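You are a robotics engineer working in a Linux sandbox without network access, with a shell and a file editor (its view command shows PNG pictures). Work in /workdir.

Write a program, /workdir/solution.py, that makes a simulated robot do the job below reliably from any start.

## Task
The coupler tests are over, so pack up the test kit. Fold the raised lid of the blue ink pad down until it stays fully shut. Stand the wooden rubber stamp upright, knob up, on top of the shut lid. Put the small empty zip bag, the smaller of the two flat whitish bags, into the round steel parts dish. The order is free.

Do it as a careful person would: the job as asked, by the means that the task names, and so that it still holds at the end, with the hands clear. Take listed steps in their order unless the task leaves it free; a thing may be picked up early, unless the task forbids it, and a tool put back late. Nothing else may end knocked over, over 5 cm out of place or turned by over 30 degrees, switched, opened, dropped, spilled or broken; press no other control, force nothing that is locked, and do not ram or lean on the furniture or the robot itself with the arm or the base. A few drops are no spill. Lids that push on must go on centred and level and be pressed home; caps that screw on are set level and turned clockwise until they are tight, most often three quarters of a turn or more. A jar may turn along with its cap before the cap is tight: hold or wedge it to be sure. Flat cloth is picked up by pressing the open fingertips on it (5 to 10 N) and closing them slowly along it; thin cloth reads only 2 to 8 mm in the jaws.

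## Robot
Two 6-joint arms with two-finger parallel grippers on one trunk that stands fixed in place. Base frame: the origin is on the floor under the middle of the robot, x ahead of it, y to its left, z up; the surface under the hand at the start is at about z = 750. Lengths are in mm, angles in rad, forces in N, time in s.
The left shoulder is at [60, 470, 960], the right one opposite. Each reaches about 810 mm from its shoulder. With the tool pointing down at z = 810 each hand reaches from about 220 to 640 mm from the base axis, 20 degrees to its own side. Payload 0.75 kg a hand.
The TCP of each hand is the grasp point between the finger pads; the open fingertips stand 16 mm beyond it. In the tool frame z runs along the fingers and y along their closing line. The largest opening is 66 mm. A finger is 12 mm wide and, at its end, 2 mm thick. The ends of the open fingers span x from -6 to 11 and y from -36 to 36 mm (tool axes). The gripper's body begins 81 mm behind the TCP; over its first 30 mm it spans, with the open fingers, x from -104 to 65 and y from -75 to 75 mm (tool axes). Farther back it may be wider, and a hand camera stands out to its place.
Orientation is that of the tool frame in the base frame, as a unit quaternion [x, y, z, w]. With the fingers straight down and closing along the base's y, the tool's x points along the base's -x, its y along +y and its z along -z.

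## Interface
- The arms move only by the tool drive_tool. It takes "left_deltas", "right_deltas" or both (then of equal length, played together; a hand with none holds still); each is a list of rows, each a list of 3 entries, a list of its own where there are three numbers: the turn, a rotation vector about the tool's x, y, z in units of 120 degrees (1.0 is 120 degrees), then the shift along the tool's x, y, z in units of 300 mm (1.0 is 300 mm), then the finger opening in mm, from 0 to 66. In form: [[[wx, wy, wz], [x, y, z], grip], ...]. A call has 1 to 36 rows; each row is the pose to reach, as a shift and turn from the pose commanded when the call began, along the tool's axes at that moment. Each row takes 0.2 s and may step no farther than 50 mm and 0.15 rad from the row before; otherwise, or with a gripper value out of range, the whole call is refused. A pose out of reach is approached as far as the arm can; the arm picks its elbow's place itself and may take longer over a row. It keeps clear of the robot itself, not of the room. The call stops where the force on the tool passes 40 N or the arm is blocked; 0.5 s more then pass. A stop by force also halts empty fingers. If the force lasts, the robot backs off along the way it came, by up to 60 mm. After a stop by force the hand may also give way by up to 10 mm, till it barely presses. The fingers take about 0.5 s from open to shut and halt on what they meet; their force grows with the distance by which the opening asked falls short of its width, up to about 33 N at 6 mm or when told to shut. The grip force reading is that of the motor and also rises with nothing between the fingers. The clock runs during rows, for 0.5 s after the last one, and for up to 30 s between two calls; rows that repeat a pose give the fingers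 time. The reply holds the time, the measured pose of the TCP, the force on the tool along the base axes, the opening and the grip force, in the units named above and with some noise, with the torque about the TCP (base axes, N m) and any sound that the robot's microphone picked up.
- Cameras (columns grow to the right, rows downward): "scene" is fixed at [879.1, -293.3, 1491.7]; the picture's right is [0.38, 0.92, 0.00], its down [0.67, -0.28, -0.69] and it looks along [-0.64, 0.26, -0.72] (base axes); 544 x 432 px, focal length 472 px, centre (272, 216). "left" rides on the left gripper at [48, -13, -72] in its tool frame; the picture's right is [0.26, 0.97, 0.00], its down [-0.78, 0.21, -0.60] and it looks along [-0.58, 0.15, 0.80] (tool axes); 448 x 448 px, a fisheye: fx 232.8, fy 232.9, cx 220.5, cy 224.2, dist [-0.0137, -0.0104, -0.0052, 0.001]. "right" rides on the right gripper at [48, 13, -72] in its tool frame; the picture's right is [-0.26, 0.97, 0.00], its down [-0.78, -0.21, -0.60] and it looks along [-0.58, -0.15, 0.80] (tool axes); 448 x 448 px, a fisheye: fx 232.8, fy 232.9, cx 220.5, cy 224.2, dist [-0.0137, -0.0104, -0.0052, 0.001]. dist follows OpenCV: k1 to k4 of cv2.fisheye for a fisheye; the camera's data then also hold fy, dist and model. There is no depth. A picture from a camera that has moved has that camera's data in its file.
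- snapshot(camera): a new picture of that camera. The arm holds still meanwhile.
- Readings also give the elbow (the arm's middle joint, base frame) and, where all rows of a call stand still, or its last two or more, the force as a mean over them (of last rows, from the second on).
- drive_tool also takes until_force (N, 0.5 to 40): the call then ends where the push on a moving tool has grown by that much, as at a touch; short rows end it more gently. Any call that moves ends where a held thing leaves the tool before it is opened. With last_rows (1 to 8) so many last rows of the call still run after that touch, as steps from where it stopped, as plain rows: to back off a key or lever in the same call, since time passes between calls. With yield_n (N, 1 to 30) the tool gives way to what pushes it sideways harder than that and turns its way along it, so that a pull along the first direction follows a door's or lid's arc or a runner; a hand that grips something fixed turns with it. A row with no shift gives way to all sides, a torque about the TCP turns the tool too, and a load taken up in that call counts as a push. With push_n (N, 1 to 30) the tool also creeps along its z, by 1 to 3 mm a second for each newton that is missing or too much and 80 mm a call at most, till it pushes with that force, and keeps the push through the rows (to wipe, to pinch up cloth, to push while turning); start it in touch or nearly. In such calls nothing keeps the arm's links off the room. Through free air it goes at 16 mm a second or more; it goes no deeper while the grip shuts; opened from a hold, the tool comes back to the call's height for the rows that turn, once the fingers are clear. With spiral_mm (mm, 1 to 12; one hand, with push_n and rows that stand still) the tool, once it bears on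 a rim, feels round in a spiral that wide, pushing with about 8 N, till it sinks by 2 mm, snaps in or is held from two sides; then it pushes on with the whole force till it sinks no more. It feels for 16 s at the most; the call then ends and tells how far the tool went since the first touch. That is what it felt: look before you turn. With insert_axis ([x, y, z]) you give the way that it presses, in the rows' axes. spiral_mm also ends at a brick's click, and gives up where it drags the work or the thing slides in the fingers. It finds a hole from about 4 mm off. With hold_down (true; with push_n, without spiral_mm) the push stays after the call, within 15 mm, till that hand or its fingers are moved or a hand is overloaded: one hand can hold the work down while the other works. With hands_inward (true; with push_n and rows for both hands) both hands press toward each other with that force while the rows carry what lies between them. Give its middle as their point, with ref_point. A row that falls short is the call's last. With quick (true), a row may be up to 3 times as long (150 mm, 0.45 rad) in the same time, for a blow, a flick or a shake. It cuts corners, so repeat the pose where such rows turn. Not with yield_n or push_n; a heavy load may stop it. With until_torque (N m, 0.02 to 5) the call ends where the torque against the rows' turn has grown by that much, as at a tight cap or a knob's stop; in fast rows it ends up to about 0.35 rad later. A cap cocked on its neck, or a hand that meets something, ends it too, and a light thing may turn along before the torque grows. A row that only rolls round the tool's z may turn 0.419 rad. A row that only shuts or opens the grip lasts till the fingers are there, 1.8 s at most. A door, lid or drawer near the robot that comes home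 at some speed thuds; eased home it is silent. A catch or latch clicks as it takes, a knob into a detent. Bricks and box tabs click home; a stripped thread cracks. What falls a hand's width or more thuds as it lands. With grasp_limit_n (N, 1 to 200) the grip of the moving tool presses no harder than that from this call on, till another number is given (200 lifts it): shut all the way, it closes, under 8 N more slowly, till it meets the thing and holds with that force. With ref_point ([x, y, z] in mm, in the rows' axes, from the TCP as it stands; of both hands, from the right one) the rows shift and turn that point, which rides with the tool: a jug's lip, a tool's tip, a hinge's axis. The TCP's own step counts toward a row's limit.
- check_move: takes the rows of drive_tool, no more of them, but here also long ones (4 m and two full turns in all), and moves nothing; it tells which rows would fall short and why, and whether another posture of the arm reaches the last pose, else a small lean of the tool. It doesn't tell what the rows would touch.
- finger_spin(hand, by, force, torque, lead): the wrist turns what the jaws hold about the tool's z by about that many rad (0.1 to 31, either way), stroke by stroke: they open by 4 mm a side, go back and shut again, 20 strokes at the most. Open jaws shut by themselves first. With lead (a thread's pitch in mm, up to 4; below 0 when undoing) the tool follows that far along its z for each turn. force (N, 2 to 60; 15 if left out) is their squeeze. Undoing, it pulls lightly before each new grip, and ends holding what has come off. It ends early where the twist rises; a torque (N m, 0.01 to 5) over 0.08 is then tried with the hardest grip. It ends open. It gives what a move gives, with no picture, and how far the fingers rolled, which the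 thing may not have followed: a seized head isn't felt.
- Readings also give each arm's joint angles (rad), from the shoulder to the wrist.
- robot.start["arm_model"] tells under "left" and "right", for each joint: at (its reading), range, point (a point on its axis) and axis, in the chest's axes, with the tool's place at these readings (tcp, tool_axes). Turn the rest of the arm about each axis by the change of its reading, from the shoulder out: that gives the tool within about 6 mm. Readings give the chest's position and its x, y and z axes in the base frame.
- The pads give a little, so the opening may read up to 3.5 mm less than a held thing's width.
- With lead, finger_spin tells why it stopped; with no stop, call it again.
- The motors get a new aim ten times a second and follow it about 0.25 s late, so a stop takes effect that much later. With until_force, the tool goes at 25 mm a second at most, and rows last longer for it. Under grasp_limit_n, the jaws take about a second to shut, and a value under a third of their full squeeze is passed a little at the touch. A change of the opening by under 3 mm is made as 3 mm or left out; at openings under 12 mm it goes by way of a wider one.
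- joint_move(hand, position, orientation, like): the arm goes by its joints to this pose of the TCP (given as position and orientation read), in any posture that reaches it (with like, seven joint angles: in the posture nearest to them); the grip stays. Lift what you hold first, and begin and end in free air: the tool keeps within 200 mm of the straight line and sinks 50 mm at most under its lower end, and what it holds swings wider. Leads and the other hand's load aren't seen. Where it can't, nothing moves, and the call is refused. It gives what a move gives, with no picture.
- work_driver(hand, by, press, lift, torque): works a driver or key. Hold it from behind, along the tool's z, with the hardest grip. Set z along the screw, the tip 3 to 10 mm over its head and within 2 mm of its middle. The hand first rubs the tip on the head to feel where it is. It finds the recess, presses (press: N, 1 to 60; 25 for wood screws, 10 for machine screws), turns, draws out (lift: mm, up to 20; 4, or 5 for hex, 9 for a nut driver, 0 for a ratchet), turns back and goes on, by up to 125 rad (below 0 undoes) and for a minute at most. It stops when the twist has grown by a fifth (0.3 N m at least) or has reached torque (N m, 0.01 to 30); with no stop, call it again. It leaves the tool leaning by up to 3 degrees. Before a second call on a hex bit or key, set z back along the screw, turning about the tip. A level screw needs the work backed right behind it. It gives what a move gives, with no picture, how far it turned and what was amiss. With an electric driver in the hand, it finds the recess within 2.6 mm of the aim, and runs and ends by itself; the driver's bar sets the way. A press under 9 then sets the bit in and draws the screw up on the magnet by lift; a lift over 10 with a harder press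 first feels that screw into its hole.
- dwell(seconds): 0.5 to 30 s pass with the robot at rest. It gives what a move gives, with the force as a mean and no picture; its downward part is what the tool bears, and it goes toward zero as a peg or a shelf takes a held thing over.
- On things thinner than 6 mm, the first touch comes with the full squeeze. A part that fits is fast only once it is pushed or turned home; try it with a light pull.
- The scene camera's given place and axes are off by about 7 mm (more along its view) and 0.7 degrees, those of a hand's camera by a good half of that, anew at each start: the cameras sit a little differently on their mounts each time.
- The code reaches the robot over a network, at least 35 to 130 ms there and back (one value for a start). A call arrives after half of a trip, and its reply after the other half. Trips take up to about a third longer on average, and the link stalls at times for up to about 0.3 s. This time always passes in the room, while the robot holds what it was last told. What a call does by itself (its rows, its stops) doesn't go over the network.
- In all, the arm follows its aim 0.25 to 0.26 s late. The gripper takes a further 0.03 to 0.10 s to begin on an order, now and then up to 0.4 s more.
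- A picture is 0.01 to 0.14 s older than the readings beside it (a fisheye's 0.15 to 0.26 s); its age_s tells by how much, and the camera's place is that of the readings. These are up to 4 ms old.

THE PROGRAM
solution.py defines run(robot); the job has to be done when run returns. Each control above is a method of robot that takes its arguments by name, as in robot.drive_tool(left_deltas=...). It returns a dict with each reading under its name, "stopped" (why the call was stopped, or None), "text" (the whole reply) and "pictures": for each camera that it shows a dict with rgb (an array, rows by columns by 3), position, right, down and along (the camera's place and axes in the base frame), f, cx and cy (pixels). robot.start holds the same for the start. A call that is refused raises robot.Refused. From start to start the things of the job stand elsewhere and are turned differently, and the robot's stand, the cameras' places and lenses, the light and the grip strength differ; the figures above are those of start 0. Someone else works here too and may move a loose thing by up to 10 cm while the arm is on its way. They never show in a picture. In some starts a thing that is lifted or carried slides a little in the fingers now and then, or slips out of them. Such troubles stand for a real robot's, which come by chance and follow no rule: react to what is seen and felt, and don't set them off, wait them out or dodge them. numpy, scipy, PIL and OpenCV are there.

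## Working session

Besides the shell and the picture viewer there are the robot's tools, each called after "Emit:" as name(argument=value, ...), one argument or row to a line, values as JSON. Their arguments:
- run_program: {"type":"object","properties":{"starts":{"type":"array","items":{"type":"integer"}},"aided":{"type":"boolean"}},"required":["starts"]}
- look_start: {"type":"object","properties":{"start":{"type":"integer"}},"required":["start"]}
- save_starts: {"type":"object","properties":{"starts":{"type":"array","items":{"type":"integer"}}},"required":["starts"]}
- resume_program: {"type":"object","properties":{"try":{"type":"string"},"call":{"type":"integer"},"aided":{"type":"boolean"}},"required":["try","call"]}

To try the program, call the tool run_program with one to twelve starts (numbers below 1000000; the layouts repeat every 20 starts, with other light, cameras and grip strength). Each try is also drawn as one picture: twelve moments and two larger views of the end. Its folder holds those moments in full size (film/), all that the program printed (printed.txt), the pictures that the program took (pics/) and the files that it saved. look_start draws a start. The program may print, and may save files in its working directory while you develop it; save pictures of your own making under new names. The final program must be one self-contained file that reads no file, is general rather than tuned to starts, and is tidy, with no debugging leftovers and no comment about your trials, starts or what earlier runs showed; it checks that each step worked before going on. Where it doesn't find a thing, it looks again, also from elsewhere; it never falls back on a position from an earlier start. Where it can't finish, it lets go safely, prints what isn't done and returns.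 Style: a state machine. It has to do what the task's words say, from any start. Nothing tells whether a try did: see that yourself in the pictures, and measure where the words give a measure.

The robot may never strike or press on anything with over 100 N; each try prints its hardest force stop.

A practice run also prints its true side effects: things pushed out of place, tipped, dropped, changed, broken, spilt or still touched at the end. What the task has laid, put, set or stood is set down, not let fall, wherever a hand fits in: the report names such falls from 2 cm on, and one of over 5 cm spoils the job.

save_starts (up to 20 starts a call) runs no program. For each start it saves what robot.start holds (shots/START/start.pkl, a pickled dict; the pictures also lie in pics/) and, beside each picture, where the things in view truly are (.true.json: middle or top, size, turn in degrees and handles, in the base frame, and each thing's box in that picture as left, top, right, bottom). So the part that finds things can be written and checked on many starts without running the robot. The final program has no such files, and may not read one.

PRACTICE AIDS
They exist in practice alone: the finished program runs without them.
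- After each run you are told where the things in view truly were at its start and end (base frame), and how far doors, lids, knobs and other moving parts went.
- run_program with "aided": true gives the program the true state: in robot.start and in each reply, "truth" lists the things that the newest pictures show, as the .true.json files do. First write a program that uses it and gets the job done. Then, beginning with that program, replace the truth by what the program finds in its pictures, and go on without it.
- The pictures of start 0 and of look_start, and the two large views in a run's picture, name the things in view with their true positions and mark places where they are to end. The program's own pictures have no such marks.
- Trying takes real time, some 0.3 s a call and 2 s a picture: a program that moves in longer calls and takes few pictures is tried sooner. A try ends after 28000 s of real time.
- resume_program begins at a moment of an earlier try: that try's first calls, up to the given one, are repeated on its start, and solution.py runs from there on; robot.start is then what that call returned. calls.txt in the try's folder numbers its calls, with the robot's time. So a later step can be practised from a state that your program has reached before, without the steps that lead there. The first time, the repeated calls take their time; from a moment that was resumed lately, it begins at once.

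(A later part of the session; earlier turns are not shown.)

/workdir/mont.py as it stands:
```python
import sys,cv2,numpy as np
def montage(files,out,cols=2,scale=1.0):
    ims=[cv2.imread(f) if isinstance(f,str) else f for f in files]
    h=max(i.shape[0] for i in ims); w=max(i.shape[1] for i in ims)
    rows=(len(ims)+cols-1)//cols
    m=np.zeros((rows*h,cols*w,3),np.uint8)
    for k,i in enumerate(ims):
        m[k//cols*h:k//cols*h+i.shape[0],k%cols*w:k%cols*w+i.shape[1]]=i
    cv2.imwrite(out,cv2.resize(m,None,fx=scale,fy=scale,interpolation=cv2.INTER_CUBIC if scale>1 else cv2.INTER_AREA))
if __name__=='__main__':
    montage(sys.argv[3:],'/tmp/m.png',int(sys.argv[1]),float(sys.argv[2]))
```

View /tmp/m.png

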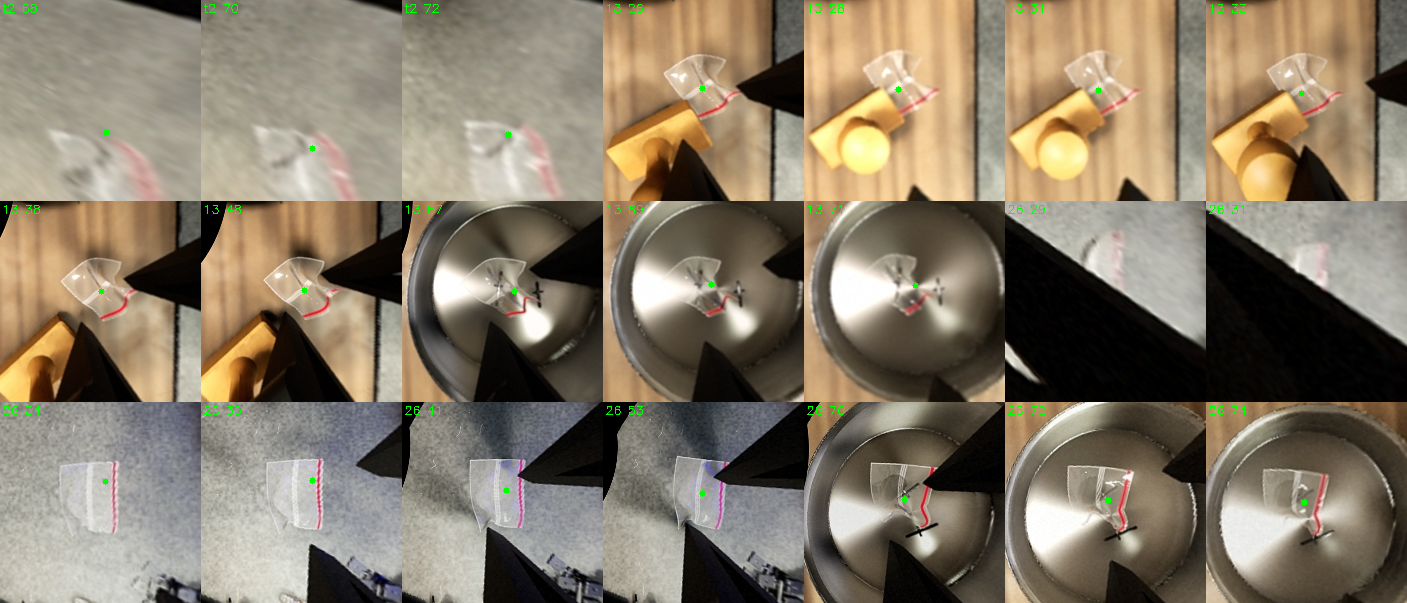

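```bash
cd /workdir && ls -la . src && cat src/a_geo.py src/b_see.py
```

```text
.:
total 148
drwxr-xr-x  8 agent agent  4096 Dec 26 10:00 .
drwxr-xr-x 22 root  root   4096 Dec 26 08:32 ..
-rw-r--r--  1 agent agent   440 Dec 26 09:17 G.pkl
drwxr-xr-x  2 agent agent  4096 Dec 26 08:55 __pycache__
-rw-r--r--  1 agent agent  2480 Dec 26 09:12 dev.py
-rw-r--r--  1 agent agent   601 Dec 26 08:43 mont.py
-rw-r--r--  1 agent agent  3697 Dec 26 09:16 pcore.py
drwxr-xr-x  2 agent agent  4096 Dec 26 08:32 pics
drwxr-xr-x 13 agent agent  4096 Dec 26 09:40 runs
drwxr-xr-x 62 agent agent  4096 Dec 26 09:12 shots
-rw-r--r--  1 agent agent 26361 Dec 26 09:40 solution.py
drwxr-xr-x  2 agent agent  4096 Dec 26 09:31 src
drwxr-xr-x  3 agent agent  4096 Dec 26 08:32 start0
-rw-r--r--  1 agent agent   907 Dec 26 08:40 summ.py
-rw-r--r--  1 agent agent   625 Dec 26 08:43 t1.py
-rw-r--r--  1 agent agent   761 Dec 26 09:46 t10.py
-rw-r--r--  1 agent agent  2696 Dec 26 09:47 t11.py
-rw-r--r--  1 agent agent  1097 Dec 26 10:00 t12.py
-rw-r--r--  1 agent agent   864 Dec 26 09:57 t13.py
-rw-r--r--  1 agent agent  1259 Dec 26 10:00 t14.py
-rw-r--r--  1 agent agent   747 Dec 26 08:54 t2.py
-rw-r--r--  1 agent agent   971 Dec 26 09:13 t3.py
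-rw-r--r--  1 agent agent  1572 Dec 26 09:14 t4.py
-rw-r--r--  1 agent agent  4903 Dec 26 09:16 t5.py
-rw-r--r--  1 agent agent  2407 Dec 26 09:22 t6.py
-rw-r--r--  1 agent agent  1671 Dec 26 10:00 t7.py
-rw-r--r--  1 agent agent   649 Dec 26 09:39 t8.py
-rw-r--r--  1 agent agent   929 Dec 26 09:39 t9.py
-rw-r--r--  1 agent agent  1131 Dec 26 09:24 vis.py
-rw-r--r--  1 agent agent  3955 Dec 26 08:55 xlib.py

src:
total 52
drwxr-xr-x 2 agent agent  4096 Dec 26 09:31 .
drwxr-xr-x 8 agent agent  4096 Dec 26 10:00 ..
-rw-r--r-- 1 agent agent  1061 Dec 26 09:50 a_geo.py
-rw-r--r-- 1 agent agent 26347 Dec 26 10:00 b_see.py
-rw-r--r-- 1 agent agent  4778 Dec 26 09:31 c_arm.py
-rw-r--r-- 1 agent agent  3001 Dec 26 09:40 z_test.py
import copy
import math

import cv2
import numpy as np
from scipy import ndimage
from scipy.optimize import least_squares
from scipy.spatial.transform import Rotation

UP = np.array([0.0, 0.0, 1.0])
DESK = 750.0
MAT = 753.0


def unit(v):
    return v / np.linalg.norm(v, axis=-1, keepdims=True)


def turn(vector):
    return Rotation.from_rotvec(vector).as_matrix()


def turn_of(matrix):
    return Rotation.from_matrix(matrix).as_rotvec()


def heading(angle):
    return np.array([np.cos(angle), np.sin(angle), 0.0])


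def wrap(angle):
    return (angle + np.pi) % (2 * np.pi) - np.pi


def box(xs, ys, zs):
    return np.array([[x, y, z] for x in xs for y in ys for z in zs], float)


def lathe(profile, sides=24):
    angles = np.arange(sides) * 2 * np.pi / sides
    return np.array([[r * np.cos(a), r * np.sin(a), z] for r, z in profile for a in angles])


def sample(image, pixels):
    """Bilinear values of an image at an array of pixel places."""
    return ndimage.map_coordinates(image, [pixels[..., 1], pixels[..., 0]], order=1, mode="nearest")


# ---------------------------------------------------------------- pictures

FINGERTIP = 16.0
FINGER_OUTLINE = np.array([[14.8, 15.2, -14.0], [9.5, 0.0, 16.0], [-0.6, 0.0, 16.0], [-11.0, 2.6, -14.0]])
FINGER_BLADE = np.vstack([FINGER_OUTLINE, [[18, 25, -33], [18, 5, -33], [-26, 6, -50], [-26, 25, -50]]])
FINGER_ROOT = np.vstack([lathe([(24, 5), (24, 58)], 12)[:, [0, 2, 1]] + [6, 0, -56], box((-34, 20), (4, 70), (-75,))])


def finger(points, side, gap):
    """Points of one finger in the tool frame at the given opening."""
    return (points + [0, gap / 2, 0]) * [1, side, 1]


class View:
    """A picture, its camera, and the colour cues in which things stand out."""

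    def __init__(self, picture):
        self.rgb = picture["rgb"].astype(np.float32)
        self.axes = Rotation.from_matrix(np.array([picture[k] for k in ("right", "down", "along")]).T).as_matrix()
        self.eye = np.array(picture["position"], float)
        self.focal = np.array([picture["f"], picture.get("fy", picture["f"])])
        self.centre = np.array([picture["cx"], picture["cy"]])
        self.dist = picture["dist"] if picture.get("model") == "fisheye" else None
        self.pivot = self.eye
        self.doubt = np.diag([0.012, 0.012, 9.0]) ** 2
        red, green, blue = cv2.split(cv2.GaussianBlur(self.rgb, (0, 0), 0.7))
        warm, top = (red + green) / 2, np.maximum(np.maximum(red, green), blue)
        yellow = (warm - blue) / np.sqrt(np.maximum(warm, blue) + 10)
        self.cues = {"yellow": yellow, "cold": -yellow, "dark": -np.sqrt(top + 5),
                     "white": np.log(np.minimum(red, green) + 20),
                     "red": (red - green - np.maximum(green - blue, 0)) / np.sqrt(red + 10)}
        self.usable = np.zeros(top.shape, np.float32)
        self.usable[2:-2, 2:-2] = 1
        if self.dist is not None:
            rows, columns = np.indices(top.shape)
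            self.usable[np.hypot(columns - self.centre[0], rows - self.centre[1]) > 1.07 * self.focal[0]] = 0

    def bend(self, angle):
        s, k = angle * angle, self.dist
        return 1 + s * (k[0] + s * (k[1] + s * (k[2] + s * k[3])))

    def pixels(self, points):
        p = (points - self.eye) @ self.axes
        if self.dist is None:
            return self.centre + self.focal * p[..., :2] / np.maximum(p[..., 2:], 1.0)
        radius = np.hypot(p[..., 0], p[..., 1]) + 1e-9
        angle = np.minimum(np.arctan2(radius, p[..., 2]), 1.6)
        return self.centre + self.focal * p[..., :2] * (angle * self.bend(angle) / radius)[..., None]

    def on_level(self, pixels, height):
        """Where the rays of these pixels meet a level plane; very far off if they miss it."""
        flat = (pixels - self.centre) / self.focal
        depth = np.ones(flat.shape[:-1])
        if self.dist is not None:
            radius = np.minimum(np.linalg.norm(flat, axis=-1), 1.2) + 1e-9
            angle = radius
            for _ in range(5):
                angle = radius / self.bend(angle)
            depth = radius / np.tan(angle)
        rays = np.concatenate([flat, depth[..., None]], -1) @ self.axes.T
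        return self.eye + rays * ((height - self.eye[2]) / np.minimum(rays[..., 2:], -1e-3))

    def shifted(self, tilt, shift):
        """The same picture with its camera turned about the pivot and shifted."""
        other = copy.copy(self)
        other.axes, other.pivot = turn(tilt) @ self.axes, self.pivot + shift
        other.eye = other.pivot + turn(tilt) @ (self.eye - self.pivot)
        return other

    def plan(self, cue, places, fine, coarse):
        """A cue seen from above on a map of places, less its wider surroundings (in cells); and where it is seen."""
        pixels = self.pixels(places)
        seen = (sample(self.usable, pixels) > 0.99).astype(np.float32)
        values = sample(self.cues[cue], pixels) * seen
        near, wide = (cv2.GaussianBlur(values, (0, 0), s) / (cv2.GaussianBlur(seen, (0, 0), s) + 1e-6)
                      for s in (fine, coarse))
        return (near - wide) * seen, seen

    def hide(self, parts, margin=3):
        """Marks what these convex parts cover as not to be looked at."""
        mask = np.zeros(self.usable.shape, np.uint8)
        for part in parts:
            chords = part[:, None, None] + np.linspace(0, 0.5, 4)[:, None] * (part[None, :, None] - part[:, None, None])
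            pixels = np.clip(self.pixels(chords.reshape(-1, 3)), -2000, 2000)
            cv2.fillConvexPoly(mask, cv2.convexHull(pixels.round().astype(np.int32)), 1)
        self.usable[cv2.dilate(mask, np.ones((2 * margin + 1,) * 2, np.uint8)) > 0] = 0

    def slopes(self, cue, blur):
        """Smoothed gradient of a cue along the columns and the rows."""
        return [g * self.usable for g in np.gradient(cv2.GaussianBlur(self.cues[cue], (0, 0), blur))[::-1]]

    def normals(self, points, ways):
        """Pixels of outline points and the outward normals there."""
        pixels = self.pixels(points)
        along = unit(self.pixels(points + 0.2 * ways) - pixels + 1e-9)
        return pixels, np.stack([along[..., 1], -along[..., 0]], -1)

    def edges(self, cue, contrast, pixels, normals, reach):
        """Offset and strength (0 to 1) of the nearest outward fall of a cue, and where it can be seen."""
        steps = np.arange(-reach - 1, reach + 1.01, 0.5)
        values = sample(self.cues[cue], pixels[:, None] + steps[:, None] * normals[:, None])
        fall, steps = (values[:, :-4] - values[:, 4:]) / 2, steps[2:-2]
        rows = np.arange(len(pixels))
        best = np.argmax(fall * np.exp(-0.5 * (steps / reach) ** 2), 1)
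        for _ in range(3):
            best = np.clip(best, 1, len(steps) - 2)
            before, peak, after = (fall[rows, best + k] for k in (-1, 0, 1))
            offset = steps[best] + 0.5 * np.clip(0.5 * (before - after) / np.minimum(before - 2 * peak + after, -1e-6), -1, 1)
            best = best + np.argmax([before, peak, after], 0) - 1
        seen = (sample(self.usable, pixels) > 0.99) & (sample(self.usable, pixels + offset[:, None] * normals) > 0.99)
        return offset, np.clip(peak / contrast, 0, 1) * seen, seen


def mount_offset(view, tcp, rotation, gap):
    """How far a hand camera sits from its given place (tool axes), judged by the fingers; with a score."""
    starts, ends = [], []
    for side in (-1, 1):
        chain = finger(FINGER_OUTLINE, side, gap)[::-side]
        for a, b, count in zip(chain, chain[1:], (12, 5, 12)):
            starts += [a + (b - a) * (k + 1) / (count + 1) for k in range(count)]
            ends += [unit(b - a)] * count
    points, ways = np.array(starts) @ rotation.T + tcp, np.array(ends) @ rotation.T

    def outline(offset):
        return view.normals(points - rotation @ offset, ways)

    pixels, normals = (a.reshape(2, -1, 2) for a in outline(np.zeros(3)))
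    shifts = grid(26, 2)
    falls = fall_along(view.slopes("dark", 2.0), pixels + shifts[:, None, None], normals)
    middles = pixels.mean(1) + shifts[np.clip(falls, -0.3, 1).mean(2).argmax(0)]
    offset = least_squares(lambda o: np.r_[(outline(o)[0].reshape(2, -1, 2).mean(1) - middles).ravel(), o / 3],
                           np.zeros(3)).x
    for reach in (5, 3, 2):
        pixels, normals = outline(offset)
        miss, weight, _ = view.edges("dark", 1.5, pixels, normals, reach)
        found = pixels + miss[:, None] * normals
        offset = least_squares(lambda o: np.r_[((outline(o)[0] - found) * normals).sum(1) * weight, o / 5],
                               offset, loss="cauchy").x
    return offset, float(np.mean(weight * np.exp(-miss ** 2 / 2)))


def grid(half, step):
    ticks = np.arange(-np.floor(half / step), np.floor(half / step) + 1) * step
    return np.stack(np.meshgrid(ticks, ticks), -1).reshape(-1, 2)


def chart(middle, half, cell):
    """A square map of level places about a point, with x along its columns and y along its rows."""
    flat = grid(half, cell)
    return (np.pad(flat, ((0, 0), (0, 1))) + middle).reshape(-1, math.isqrt(len(flat)), 3)


def robust(misses):
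    return np.sign(misses) * np.sqrt(np.log1p(misses ** 2))


def level(before, view, spot):
    """Tilt and height error of a hand camera, from how the desk's grain moved between two pictures; or None."""
    places = chart(spot, 90, 0.6)
    spread = np.array([0.06, 0.06, 6, 0.01, 0.01, 0.01, 1.5, 1.5, 0.7])

    def cameras(values):
        error = values * spread
        tilt, rise = np.r_[error[:2], 0], error[2] * UP
        return before.shifted(tilt + error[3:6], rise + error[6:]), view.shifted(tilt, rise)

    def misses(values):
        first, second = cameras(values)
        return np.r_[robust((first.pixels(second.on_level(now, spot[2])) - then).ravel() / soft), values]

    values = np.zeros(9)
    for soft, levels in ((1.0, 2), (0.4, 0), (0.3, 0)):
        pair, grains, both = cameras(values), [], 1
        for camera in pair:
            grain, seen = camera.plan("white", places, 1.0, 5.0)
            grain /= np.sqrt(cv2.GaussianBlur(grain ** 2, (0, 0), 10)) + 0.003
            grains.append(np.clip(128 + 40 * grain, 0, 255).astype(np.uint8))
            both = both * cv2.erode(seen, np.ones((25, 25), np.uint8))
        marks = cv2.goodFeaturesToTrack(grains[0], 450, 0.1, 9, mask=both.astype(np.uint8), blockSize=15)
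        if marks is None or len(marks) < 60:
            return None
        moved, _, unlike = cv2.calcOpticalFlowPyrLK(*grains, marks, None, winSize=(25, 25), maxLevel=levels)
        good = unlike.ravel() <= np.percentile(unlike, 70)
        then, now = (camera.pixels(places[0, 0] + 0.6 * np.pad(cells[good, 0], ((0, 0), (0, 1))))
                     for camera, cells in zip(pair, (marks, moved)))
        result = least_squares(misses, values)
        values = result.x
    return (values * spread)[:3] if np.median(np.abs(result.fun)) < 0.6 else None


def fall_along(slopes, pixels, normals):
    return -(sample(slopes[0], pixels) * normals[..., 0] + sample(slopes[1], pixels) * normals[..., 1])


def silhouette(parts, view, spacing):
    """Samples along the outline of a union of convex parts, each as two vertex numbers and a share between them."""
    points = np.vstack(parts)
    forward = unit(points.mean(0) - view.eye)
    across = unit(np.cross(view.axes[:, 1], forward))
    local = (points - view.eye) @ np.array([across, np.cross(forward, across), forward]).T
    local[:, 2] = np.maximum(local[:, 2], 5.0)
    flat = (view.focal[0] * local[:, :2] / local[:, 2:]).astype(np.float32)
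    pixels = view.pixels(points)
    first = np.cumsum([0] + [len(part) for part in parts])
    hulls = [a + cv2.convexHull(flat[a:b], returnPoints=False).ravel() for a, b in zip(first, first[1:])]
    samples = []
    for hull in hulls:
        after = np.roll(hull, -1)
        lengths = np.linalg.norm(pixels[after] - pixels[hull], axis=1) + 1e-6
        ends = np.cumsum(lengths)
        at = np.arange(min(spacing, ends[-1]) / 2, ends[-1], spacing)
        edge = np.searchsorted(ends, at)
        i, j, share = hull[edge], after[edge], 1 - (ends[edge] - at) / lengths[edge]
        spots = local[i] + share[:, None] * (local[j] - local[i])
        spots = view.focal[0] * spots[:, :2] / spots[:, 2:]
        outside = np.ones(len(spots), bool)
        for other in hulls:
            if other is not hull:
                corners = flat[other]
                sides = unit(np.roll(corners, -1, 0) - corners + 1e-6)
                gaps = spots[:, None] - corners
                outside &= (sides[:, 0] * gaps[..., 1] - sides[:, 1] * gaps[..., 0]).min(1) < -0.3
        samples.append((i[outside], j[outside], share[outside, None]))
    return [np.concatenate(column) for column in zip(*samples)]


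# ---------------------------------------------------------------- things

X, Y, Z, YAW, ROLL, PITCH, LID = range(7)


def attitude(pose):
    return Rotation.from_euler("ZXY", pose[YAW:LID]).as_matrix()


class Thing:
    """A known shape. Its pose is x, y, z, yaw, roll, pitch and the angle of a lid."""

    cue, contrast, least_score = "cold", 1.0, 0.5
    yaws = np.radians(np.arange(0, 360, 12))
    leeway = np.array([40, 40, 0, 0.5, 0, 0, 0])

    def __init__(self):
        self.pose = None

    @property
    def sure_score(self):
        return self.least_score + 0.2

    def shape(self, pose):
        return self.solids

    def parts(self, pose):
        rotation = attitude(pose)
        return [part @ rotation.T + pose[:3] for part in self.shape(pose)]

    def stances(self):
        """The ways it is expected to rest, as z, roll, pitch and lid angle."""
        return [(self.height, 0, 0, 0)]

    def odd_stances(self):
        """Other ways it can rest."""
        return []

    def search(self, view, thorough=False, near=None):
        """The best sighting in a view, or None."""
        spots = view.on_level(peaks(*self.hints(view), 25).astype(float), self.middle)
        spots = [spot for spot in spots if on_desk(spot) and (near is None or apart(spot, near) < 190)]
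        guesses = []
        for z, roll, pitch, lid in self.stances() + self.odd_stances() * thorough:
            for yaw in self.yaws:
                pose = np.array([0, 0, z, yaw, roll, pitch, lid])
                points = np.vstack(self.parts(pose))
                middle = (points.min(0) + points.max(0)) / 2
                guesses += [pose + np.pad((view.on_level(view.pixels(spot), middle[2]) - middle)[:2], (0, 5))
                            for spot in spots[:12]]
        return best_fit(view, self, guesses, 42.0, 6)

    def variants(self):
        return [self.pose]

    def refind(self, view):
        """A sighting at its last place or, failing that, near it; or None."""
        here = best_of([fit(view, self, self.pose), best_fit(view, self, self.variants(), 14.0, 2)], self.least_score)
        if here and here.score > self.sure_score:
            return here
        return best_of([here, self.search(view, near=self.pose)])


class Pad(Thing):
    """The origin is under the middle of the tray; the hinge runs along its x, on the side of its +y."""

    name, height, middle = "ink pad", DESK, DESK + 22
    contrast, least_score = 1.2, 0.6
    hinge, lid_length, top = np.array([0.0, 36.0, 9.0]), 70.5, 17.0
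    tray, ink = box((-54.7, 54.7), (-35.3, 35), (0, 9)), box((-51, 51), (-31, 31), (1, 14))
    lid, knuckle = box((-54.3, 54.3), (-lid_length, 0), (0, 8)), box((-53, 53), (30, 39), (5, 13))
    leeway = np.array([40, 40, 0, 0.5, 0, 0, 0.3])

    def shape(self, pose):
        return [self.tray, self.ink, self.knuckle, self.lid @ turn([-pose[LID], 0, 0]).T + self.hinge]

    def stances(self):
        return [(DESK, 0, 0, np.radians(110) if self.pose is None else self.pose[LID])]

    def variants(self):
        return [self.pose + np.eye(7)[LID] * change for change in np.radians([0, -5, 5, -10, 10])]

    def odd_stances(self):
        return [(DESK, 0, 0, angle) for angle in np.radians([0, 25, 50, 80, 110, 140, 170])]

    def hints(self, view):
        return cv2.GaussianBlur(np.clip(view.cues["cold"] - 1.5, 0, 2) * view.usable, (0, 0), 9), 0.3


class Stamp(Thing):
    """The origin is the middle of the knob; z points from the block to the knob."""

    name, foot, knob = "rubber stamp", 64.0, 14.5
    height, middle = DESK + foot, DESK + 35
    cue, contrast, least_score = "yellow", 0.45, 0.55
    yaws = np.radians(np.arange(0, 180, 15))
    solids = [box((-30.3, 30.3), (-14.4, 14.4), (-59, -44.6)), lathe([(8, -45), (5.5, -31)], 12),
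              lathe([(5.5, -31), (6.7, -18)], 12),
              lathe([(6.7, -18), (12.4, -8), (14.5, 0), (12.8, 8), (8.8, 11), (0.1, 12)])]

    def stances(self):
        return [(self.height, 0, 0, 0)] if self.pose is None else [(self.pose[Z], *self.pose[ROLL:])]

    def odd_stances(self):
        on_side = [(DESK + self.knob, roll, 0, 0) for roll in np.radians([90, -90])]
        return on_side + [(DESK + self.knob, 0, pitch, 0) for pitch in np.radians([108, -108])]

    def hints(self, view):
        yellow = view.cues["yellow"]
        around = cv2.medianBlur(np.clip(yellow * 16, 0, 255).astype(np.uint8), 91).astype(np.float32) / 16
        return cv2.GaussianBlur(np.clip(yellow - np.maximum(around, 2), 0, 3) * view.usable, (0, 0), 4), 0.25


class Dish(Thing):
    """The origin is the middle of the rim."""

    name, height, middle, floor, radius = "steel dish", DESK + 41, DESK + 30, DESK + 14, 75.5
    contrast, least_score = 0.5, 0.45
    yaws, leeway = [0.0], np.array([40, 40, 0, 0, 0, 0, 0])
    solids = [lathe([(radius, 0)], 48)]

    def hints(self, view):
        """Votes, on a map of the desk, of the edges from grey to wood for the middle of a rim."""
        cell = 3.0
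        places = np.stack(np.meshgrid(np.arange(60, 860, cell), np.arange(-800, 800, cell), [self.height]), -1)[:, :, 0]
        pixels = view.pixels(places)
        plan = cv2.GaussianBlur(sample(view.cues["cold"], pixels), (0, 0), 1.0)
        slopes = np.array(np.gradient(plan)[::-1]) * sample(view.usable, pixels)
        slopes /= np.maximum(np.hypot(*slopes), self.contrast)
        offsets = np.array(np.meshgrid(*[np.arange(-30, 31) * cell] * 2))
        distance = np.hypot(*offsets) + 1e-6
        ring = np.exp(-0.5 * ((distance - self.radius) / 3) ** 2)
        votes = -sum(cv2.filter2D(s, -1, o / distance * ring / ring.sum()) for s, o in zip(slopes, offsets))
        spots = view.on_level(np.stack(np.indices(view.usable.shape)[::-1], -1), self.middle)
        return sample(votes, (spots[..., :2] - places[0, 0, :2]) / cell), 0.15


class Sighting:
    """A fitted pose with its score, and the tilt and height error of the camera that it implies."""

    def __init__(self, pose, score, error=np.zeros(3), doubt=None):
        self.pose, self.score, self.error, self.doubt = pose, score, error, doubt


def fit(view, thing, pose, leeway=None, doubt=None, reaches=(8, 5, 3, 2)):
    """Draws a thing's outline onto the edges in a view, letting the camera's tilt and height give as well."""
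    leeway = thing.leeway if leeway is None else np.array(leeway, float)
    free = np.flatnonzero(leeway)
    spread = np.linalg.cholesky(view.doubt if doubt is None else doubt)

    def unpack(values):
        moved = pose.copy()
        moved[free] += values[4:] * leeway[free]
        return moved, spread @ values[:3]

    def parts(values):
        moved, error = unpack(values)
        tilt = turn([error[0], error[1], 0])
        return [(part - view.pivot - error[2] * UP) @ tilt + view.pivot for part in thing.parts(moved)]

    def misses(values):
        points = np.vstack(parts(values))
        gaps = view.pixels(points[i] + share * (points[j] - points[i])) - found
        miss = ((gaps * normals).sum(1) + 0.35 * values[3]) / soft
        return np.r_[robust(miss) * soft * weight, values]

    values = np.zeros(4 + len(free))
    for reach in reaches:
        now = parts(values)
        i, j, share = silhouette(now, view, 3.0)
        points = np.vstack(now)
        pixels, normals = view.normals(points[i] + share * (points[j] - points[i]), unit(points[j] - points[i]))
        offset, strength, seen = view.edges(thing.cue, thing.contrast, pixels, normals, reach)
        if strength.sum() < 8:
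            return Sighting(pose, 0.0)
        found, soft = pixels + offset[:, None] * normals, reach / 2.5
        weight = strength * min(2.0, 12 / np.sqrt(np.sum(strength ** 2)))
        result = least_squares(misses, values, method="lm", max_nfev=60)
        values = result.x
    score = np.sum(strength * np.exp(-0.5 * (offset / 1.2) ** 2)) / max(seen.sum(), 0.7 * len(seen))
    covariance = np.linalg.inv(result.jac.T @ result.jac)[:3, :3]
    moved, error = unpack(values)
    return Sighting(moved, float(score), error, spread @ covariance @ spread.T)


def match(view, thing, slopes, pose, half):
    """Shifts a pose over the desk to where its outline lies best on edges; with a measure of how well."""
    parts = thing.parts(pose)
    points = np.vstack(parts)
    step = max(2.5 * np.linalg.norm(points.mean(0) - view.eye) / view.focal[0], half / 14)
    shifts = np.pad(grid(half, step), ((0, 0), (0, 1)))
    i, j, share = silhouette(parts, view, max(3.0, np.ptp(view.pixels(points), axis=0).sum() / 28))
    rim = points[i] + share * (points[j] - points[i])
    normals = view.normals(rim, unit(points[j] - points[i]))[1]
    falls = fall_along(slopes, view.pixels(rim + shifts[:, None]), normals)
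    scores = np.clip(falls / (0.7 * thing.contrast), -0.3, 1).mean(1)
    return scores.max(), pose + np.pad(shifts[scores.argmax()], (0, 4))


def best_fit(view, thing, guesses, half, count):
    """The best sighting that comes of the most promising of some guessed poses, or None."""
    slopes = view.slopes(thing.cue, 1.8)
    ranked = sorted((match(view, thing, slopes, pose, half) for pose in guesses), key=lambda entry: -entry[0])
    return best_of([fit(view, thing, pose) for _, pose in ranked[:count]], thing.least_score)


def best_of(sightings, least=0.0):
    return max((s for s in sightings if s and s.score > least), key=lambda s: s.score, default=None)


def peaks(image, least, window):
    """Columns and rows of the local maxima of an image, the highest first."""
    rows, columns = np.nonzero((image == cv2.dilate(image, np.ones((window, window), np.uint8))) & (image > least))
    return np.c_[columns, rows][np.argsort(-image[rows, columns])]


def on_desk(spot):
    return 170 < spot[0] < 800 and abs(spot[1]) < 720


def apart(a, b):
    return float(np.hypot(a[0] - b[0], a[1] - b[1]))


class Bag:
    """Clear film with a white rim and a white band; a red stripe runs along the edge on the side of its +x."""

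    name, least_score, sure_score, cell = "zip bag", 0.42, 0.62, 1.5
    half_length, half_width, band, stripe = 22.5, 26.0, 2.3, 19.0

    def __init__(self):
        self.pose, self.creased = None, False

    def pattern(self, yaw):
        """How the flat bag looks from above in the white and in the red cue, and the window to compare in."""
        x, y, _ = np.moveaxis(chart(np.zeros(3), 45, self.cell / 3) @ turn(yaw * UP), -1, 0)
        outside = np.maximum(np.abs(x) - self.half_length, np.abs(y) - self.half_width)
        red = (np.abs(x - self.stripe) < 1.1) & (outside < 0)
        white = (outside < 0) * (1.0 + 0.8 * (outside > -1.2) + 0.9 * (np.abs(x - self.band) < 2) - 2.5 * red)
        images = [image.astype(np.float32) for image in (white, red)]
        window = (outside[::3, ::3] < 7).astype(np.float32)
        return [(cv2.GaussianBlur(i, (0, 0), 3.5) - cv2.GaussianBlur(i, (0, 0), 15))[::3, ::3] * window
                for i in images], window

    def rim_share(self, view, pose):
        """How much of the worst of the three white sides shows lighter inside than outside."""
        shares = []
        for angle, distance in ((np.pi, self.half_length), (np.pi / 2, self.half_width), (-np.pi / 2, self.half_width)):
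            out = heading(pose[YAW] + angle)
            line = pose[:3] + np.linspace(-15, 15, 11)[:, None] * np.cross(UP, out)
            pixels = view.pixels(line + (distance + np.arange(-4.0, 7.5))[:, None, None] * out)
            values, seen = sample(view.cues["white"], pixels), sample(view.usable, pixels).min(0) > 0.99
            lighter = values[:7].max(0) - values[8:].max(0) > 0.012
            shares.append((np.sum(lighter & seen) + 0.5 * np.sum(~seen)) / len(seen))
        return min(shares)

    def find_flat(self, view, near, within):
        places = chart(np.r_[near[:2], MAT], within + 40, self.cell)
        plans = [view.plan(cue, places, 0.8, 5.0)[0] for cue in ("white", "red")]
        yaws, layers = np.radians(np.arange(0, 360, 6)), []
        for yaw in yaws:
            patterns, window = self.pattern(yaw)
            layers.append(sum(share * cv2.filter2D(plan, -1, pattern / np.linalg.norm(pattern))
                              / np.sqrt(np.abs(cv2.filter2D(plan ** 2 + floor ** 2, -1, window)))
                              for plan, pattern, floor, share in zip(plans, patterns, (0.008, 0.05), (0.6, 0.4))))
        scores, turns, sightings = np.max(layers, 0), np.argmax(layers, 0), []
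        for column, row in peaks(scores, self.least_score, 9)[:20]:
            pose = np.r_[places[row, column], yaws[turns[row, column]], 0, 0, 0]
            if on_desk(pose):
                sightings.append(Sighting(pose, scores[row, column] * min(1.0, 0.5 + 0.65 * self.rim_share(view, pose))))
        return best_of(sightings, self.least_score)

    def find_stripe(self, view, near, within):
        """A creased bag, by its thin red line and the white lines beside it; near gives the height too."""
        places = chart(near[:3] + 5 * UP, within + 30, 1.0)
        pixels = view.pixels(places)
        seen = cv2.erode((sample(view.usable, pixels) > 0.99).astype(np.uint8), np.ones((5, 5), np.uint8))
        disk = cv2.getStructuringElement(cv2.MORPH_ELLIPSE, (9, 9))
        red, white = (cv2.morphologyEx(sample(view.cues[cue], pixels), cv2.MORPH_TOPHAT, disk) * seen
                      for cue in ("red", "white"))
        line = (red > 1.0) & (sample(view.cues["red"], pixels) > 1.0)
        count, labels = cv2.connectedComponents(cv2.dilate(line.astype(np.uint8), disk))
        sightings = []
        for label in range(1, count):
            piece = line & (labels == label)
            middle, length = places[piece].mean(0), np.linalg.norm(np.ptp(places[piece], axis=0))
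            if 10 < length < 70 and apart(middle, near) < within:
                film = np.clip(white - 0.05, 0, 0.15) * (np.linalg.norm(places - middle, axis=-1) < 42) + 1e-6
                toward = np.average(places - middle, (0, 1), np.dstack([film] * 3))
                middle += toward * min(1.3, 16 / (np.linalg.norm(toward) + 1e-6))
                score = self.sure_score * min(1.0, 0.6 + red[piece].sum() / 400)
                sightings.append(Sighting(np.r_[middle[:2], near[2], 0, 0, 0, 0], score))
        return best_of(sightings, self.least_score)

    def search(self, view, thorough=False):
        return self.find_flat(view, np.array([480.0, -150.0]), 380)

    def refind(self, view):
        flat = self.find_flat(view, self.pose, 130)
        return best_of([flat, self.find_stripe(view, self.pose, 130)]) if self.creased else flat
```

```bash
cd /workdir && cat src/c_arm.py src/z_test.py vis.py
```

```text
# ---------------------------------------------------------------- arms

OPEN = 66.0
DOWN = np.diag([-1.0, 1.0, -1.0])
WRIST, STRETCH, MOST_LEAN = 200.0, 585.0, np.radians(48)
TRAVEL = DESK + 190
FIRST_DOUBT = np.diag([0.05, 0.05, 6.0]) ** 2


class Blocked(Exception):
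    """A move through what should be free air was stopped."""


def filled(part, count=6):
    """Points all through a convex part."""
    i, j = np.triu_indices(len(part), 1)
    return (part[i] + np.linspace(0, 1, count)[:, None, None] * (part[j] - part[i])).reshape(-1, 3)


def hand_parts(gap):
    return [finger(part, side, gap) for part in (FINGER_BLADE, FINGER_ROOT) for side in (-1, 1)]


class Arm:
    """One arm. Its poses are the readings, corrected by the tilt and height error that its camera has found."""

    def __init__(self, robot, name):
        self.robot, self.name = robot, name
        start = robot.start
        self.shoulder = start["chest position"] + np.array(start["arm_model"][name]["point"][1]) @ start["chest axes"]
        self.error, self.doubt = np.zeros(3), FIRST_DOUBT
        self.read(start)
        self.aim, self.grip = self.reading, self.gap
        self.mount, self.mount_score = np.zeros(3), 0.0

    def read(self, reply):
        self.reading = (np.array(reply[self.name + "_position"], float),
                        Rotation.from_quat(reply[self.name + "_orientation"]).as_matrix())
        self.gap = float(np.clip(reply[self.name + "_finger_gap"], 0, OPEN))

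    @property
    def tilt(self):
        return turn([self.error[0], self.error[1], 0])

    @property
    def position(self):
        return self.reading[0] + self.error[2] * UP

    @property
    def rotation(self):
        return self.tilt @ self.reading[1]

    def bearing(self, point):
        return np.arctan2(point[1] - self.shoulder[1], point[0] - self.shoulder[0])

    def pointing(self, point, lean=0.0, roll=0.0):
        """The tool pointing down at a place, leaning away from the shoulder and rolled about its own z."""
        return turn(self.bearing(point) * UP) @ turn([0, -lean, 0]) @ DOWN @ turn(roll * UP)

    def lean_for(self, *points):
        """The least lean with which all these places of the TCP are in reach; infinite if there is none."""
        for lean in np.linspace(0, MOST_LEAN, 25):
            if all(np.linalg.norm(p - WRIST * self.pointing(p, lean)[:, 2] - self.shoulder) < STRETCH for p in points):
                return lean
        return np.inf

    def drive(self, aims, grip=None, **options):
        """Plays a list of aims, given as the readings count."""
        self.grip = self.grip if grip is None else float(grip)
        for first in range(0, len(aims), 36):
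            (origin, axes), before = self.aim, self.reading[0]
            rows = [[(turn_of(axes.T @ rotation) / np.radians(120)).tolist(),
                     ((position - origin) @ axes / 300).tolist(), self.grip]
                    for position, rotation in aims[first:first + 36]]
            reply = self.robot.drive_tool(**{self.name + "_deltas": rows}, **options)
            self.read(reply)
            self.aim = aims[first + len(rows) - 1]
            share = min(1.0, np.linalg.norm(self.reading[0] - before) / 500)
            self.doubt = (1 - share) * self.doubt + share * FIRST_DOUBT
            if reply["stopped"]:
                self.aim = self.reading
                raise Blocked(reply["stopped"])
        return reply

    def line(self, start, end, step):
        rotation = turn_of(start[1].T @ end[1])
        count = int(max(np.linalg.norm(end[0] - start[0]) / step, np.linalg.norm(rotation) / 0.13)) + 1
        return [(start[0] + (end[0] - start[0]) * k / count, start[1] @ turn(rotation * k / count))
                for k in range(1, count + 1)]

    def go(self, *poses, step=35.0, grip=None):
        """Straight lines through the given poses."""
        aims = [self.aim]
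        for position, rotation in poses:
            aims += self.line(aims[-1], (position - self.error[2] * UP, self.tilt.T @ rotation), step)
        return self.drive(aims[1:] + [aims[-1]] * 2, grip)

    def nudge(self, position, rotation, step=8.0, grip=None):
        """Shifts the aim by what the tool lacks of a pose, which carries the joints' lag along."""
        end = self.aim[0] + position - self.position, self.tilt.T @ rotation
        return self.drive(self.line(self.aim, end, step) + [end], grip)

    def settle(self, position, rotation, within=1.5, tries=4, step=8.0):
        for _ in range(tries):
            self.nudge(position, rotation, step)
            if np.linalg.norm(position - self.position) < within:
                break

    def set_grip(self, opening, **options):
        return self.drive([self.aim] * 2, opening, **options)
import pickle
np.set_printoptions(suppress=True,precision=1,linewidth=170)
class Rec:
    def __init__(s,robot):
        s.r=robot; s.start=robot.start; s.Refused=robot.Refused; s.log=[('start',{},robot.start)]; s.T={}; s.note(robot.start)
    def note(s,r):
        for t in r.get('truth',[]): s.T[t['name']]=t
    def __getattr__(s,n):
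        f=getattr(s.r,n)
        def call(**kw):
            r=f(**kw); s.log.append((n,kw,r)); s.note(r); s.last=r; return r
        return call
    def save(s): pickle.dump(s.log,open('log.pkl','wb'))
def extra(r): return [l for l in r['text'].split('\n') if not l.startswith(('left','right','chest','time_s'))]

def run(robot):
    rb=Rec(robot)
    with open('out.txt','w') as out:
        try: job(rb,rb.T,out)
        finally: rb.save()
def job(rb,T,out):
    a=Arm(rb,'right')
    def rep(k,r):
        b=T['zip bag']; print(k,a.position,'lag',a.aim[0]-a.reading[0],'gap',a.gap,r['right_gripper_force'],'F',r['right_mean force'] if 'right_mean force' in r else r['right_ft_force'],b['centre'],b.get('top_z'),b.get('lies_open'),extra(r),file=out)
    for rnd in range(2):
        bag=np.array(T['zip bag']['centre']); bag[2]=753.5 if rnd==0 else 750
        lean=a.lean_for(bag+20*UP,bag+70*UP); R=a.pointing(bag,lean); print('lean',lean,file=out)
        tip=np.array([9.5 if lean>0.1 else 4.5,0,16]); g=bag-R@tip
        back=-R[:,2]
        rep('look',a.go((g+130*back,R),grip=40)); rb.snapshot(camera='right')
        rep('look',a.go((g+50*back,R))); rb.snapshot(camera='right')
        a.settle(g+14*UP,R); rep('near',rb.last); rb.snapshot(camera='right')
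        a.settle(g+6*UP,R); rep('near',rb.last)
        for k in range(7):
            z=a.position[2]
            rep('down',a.drive([(a.aim[0]-3*UP,a.aim[1])]*3))
        rb.snapshot(camera='right')
        for w in(30,20,12,0): rep('shut',a.set_grip(w))
        rb.snapshot(camera='right')
        rep('lift',a.go((g+40*UP+20*back,R),step=10)); rb.snapshot(camera='right')
        if rnd==0:
            spot=np.array([420,-330,790.]) if T['steel parts dish']['centre'][0]<330 else np.array([430,-100,790.])
            R2=a.pointing(spot,0)
            rep('carry',a.go((spot+30*UP,R2))); rb.snapshot(camera='right')
            rep('drop',a.set_grip(40)); rb.snapshot(camera='right')
            rep('up',a.go((spot+130*UP,R2))); rb.snapshot(camera='right'); rb.snapshot(camera='scene')
            continue
        d=np.r_[T['steel parts dish']['centre'][:2],764.]; R2=a.pointing(d,0)
        rep('carry',a.go((a.position*[1,1,0]+860*UP,R),(d+96*UP,R2))); rb.snapshot(camera='right')
        a.settle(d+26*UP,R2); rep('low',rb.last); rb.snapshot(camera='right')
        for w in(8,16,28,44): rep('open',a.set_grip(w))
        rb.snapshot(camera='right')
        rep('up',a.go((d+80*UP,R2),step=10)); rb.snapshot(camera='right')
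        rep('up',a.go((d+150*UP,R2))); rb.snapshot(camera='right')
        a.go((np.array([280,-520,1000.]),a.pointing([280,-520]))); rb.snapshot(camera='scene')
import glob,pickle,time,sys
for f in sorted(glob.glob('/workdir/src/[a-y]_*.py')): exec(compile(open(f).read(),f,'exec'))
from dev import load,crop
from mont import montage
np.set_printoptions(suppress=True,precision=1,linewidth=170)
def handview(pic,rd,h,off=None):
    v=View(pic); R=Rotation.from_quat(rd[h+'_orientation']).as_matrix(); p=np.array(rd[h+'_position']); gap=rd[h+'_finger_gap']
    if off is None: off,sc=mount_offset(v,p,R,gap)
    v.eye=v.eye+R@off; v.pivot=p; v.doubt=np.diag([.05,.05,6])**2; v.off=off
    v.hide([finger(q,s,gap)@R.T+p for q in (FINGER_BLADE,FINGER_ROOT) for s in(-1,1)])
    return v
def overlay(v,th,s,im=None,sc=1,col=(0,255,0)):
    if im is None: im=cv2.resize((v.rgb[...,::-1]*(0.6+0.4*v.usable[...,None])).astype(np.uint8),None,fx=sc,fy=sc,interpolation=cv2.INTER_CUBIC)
    if s is None: return im
    tilt=turn([s.error[0],s.error[1],0]); ps=[(p-v.pivot-s.error[2]*UP)@tilt+v.pivot for p in th.parts(s.pose)]
    i,j,w=silhouette(ps,v,3); V=np.vstack(ps)
    for p in v.pixels(V[i]+w*(V[j]-V[i])): cv2.circle(im,tuple(int(a) for a in (p+.5)*sc),1 if sc>1 else 0,col,-1)
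    return im
```

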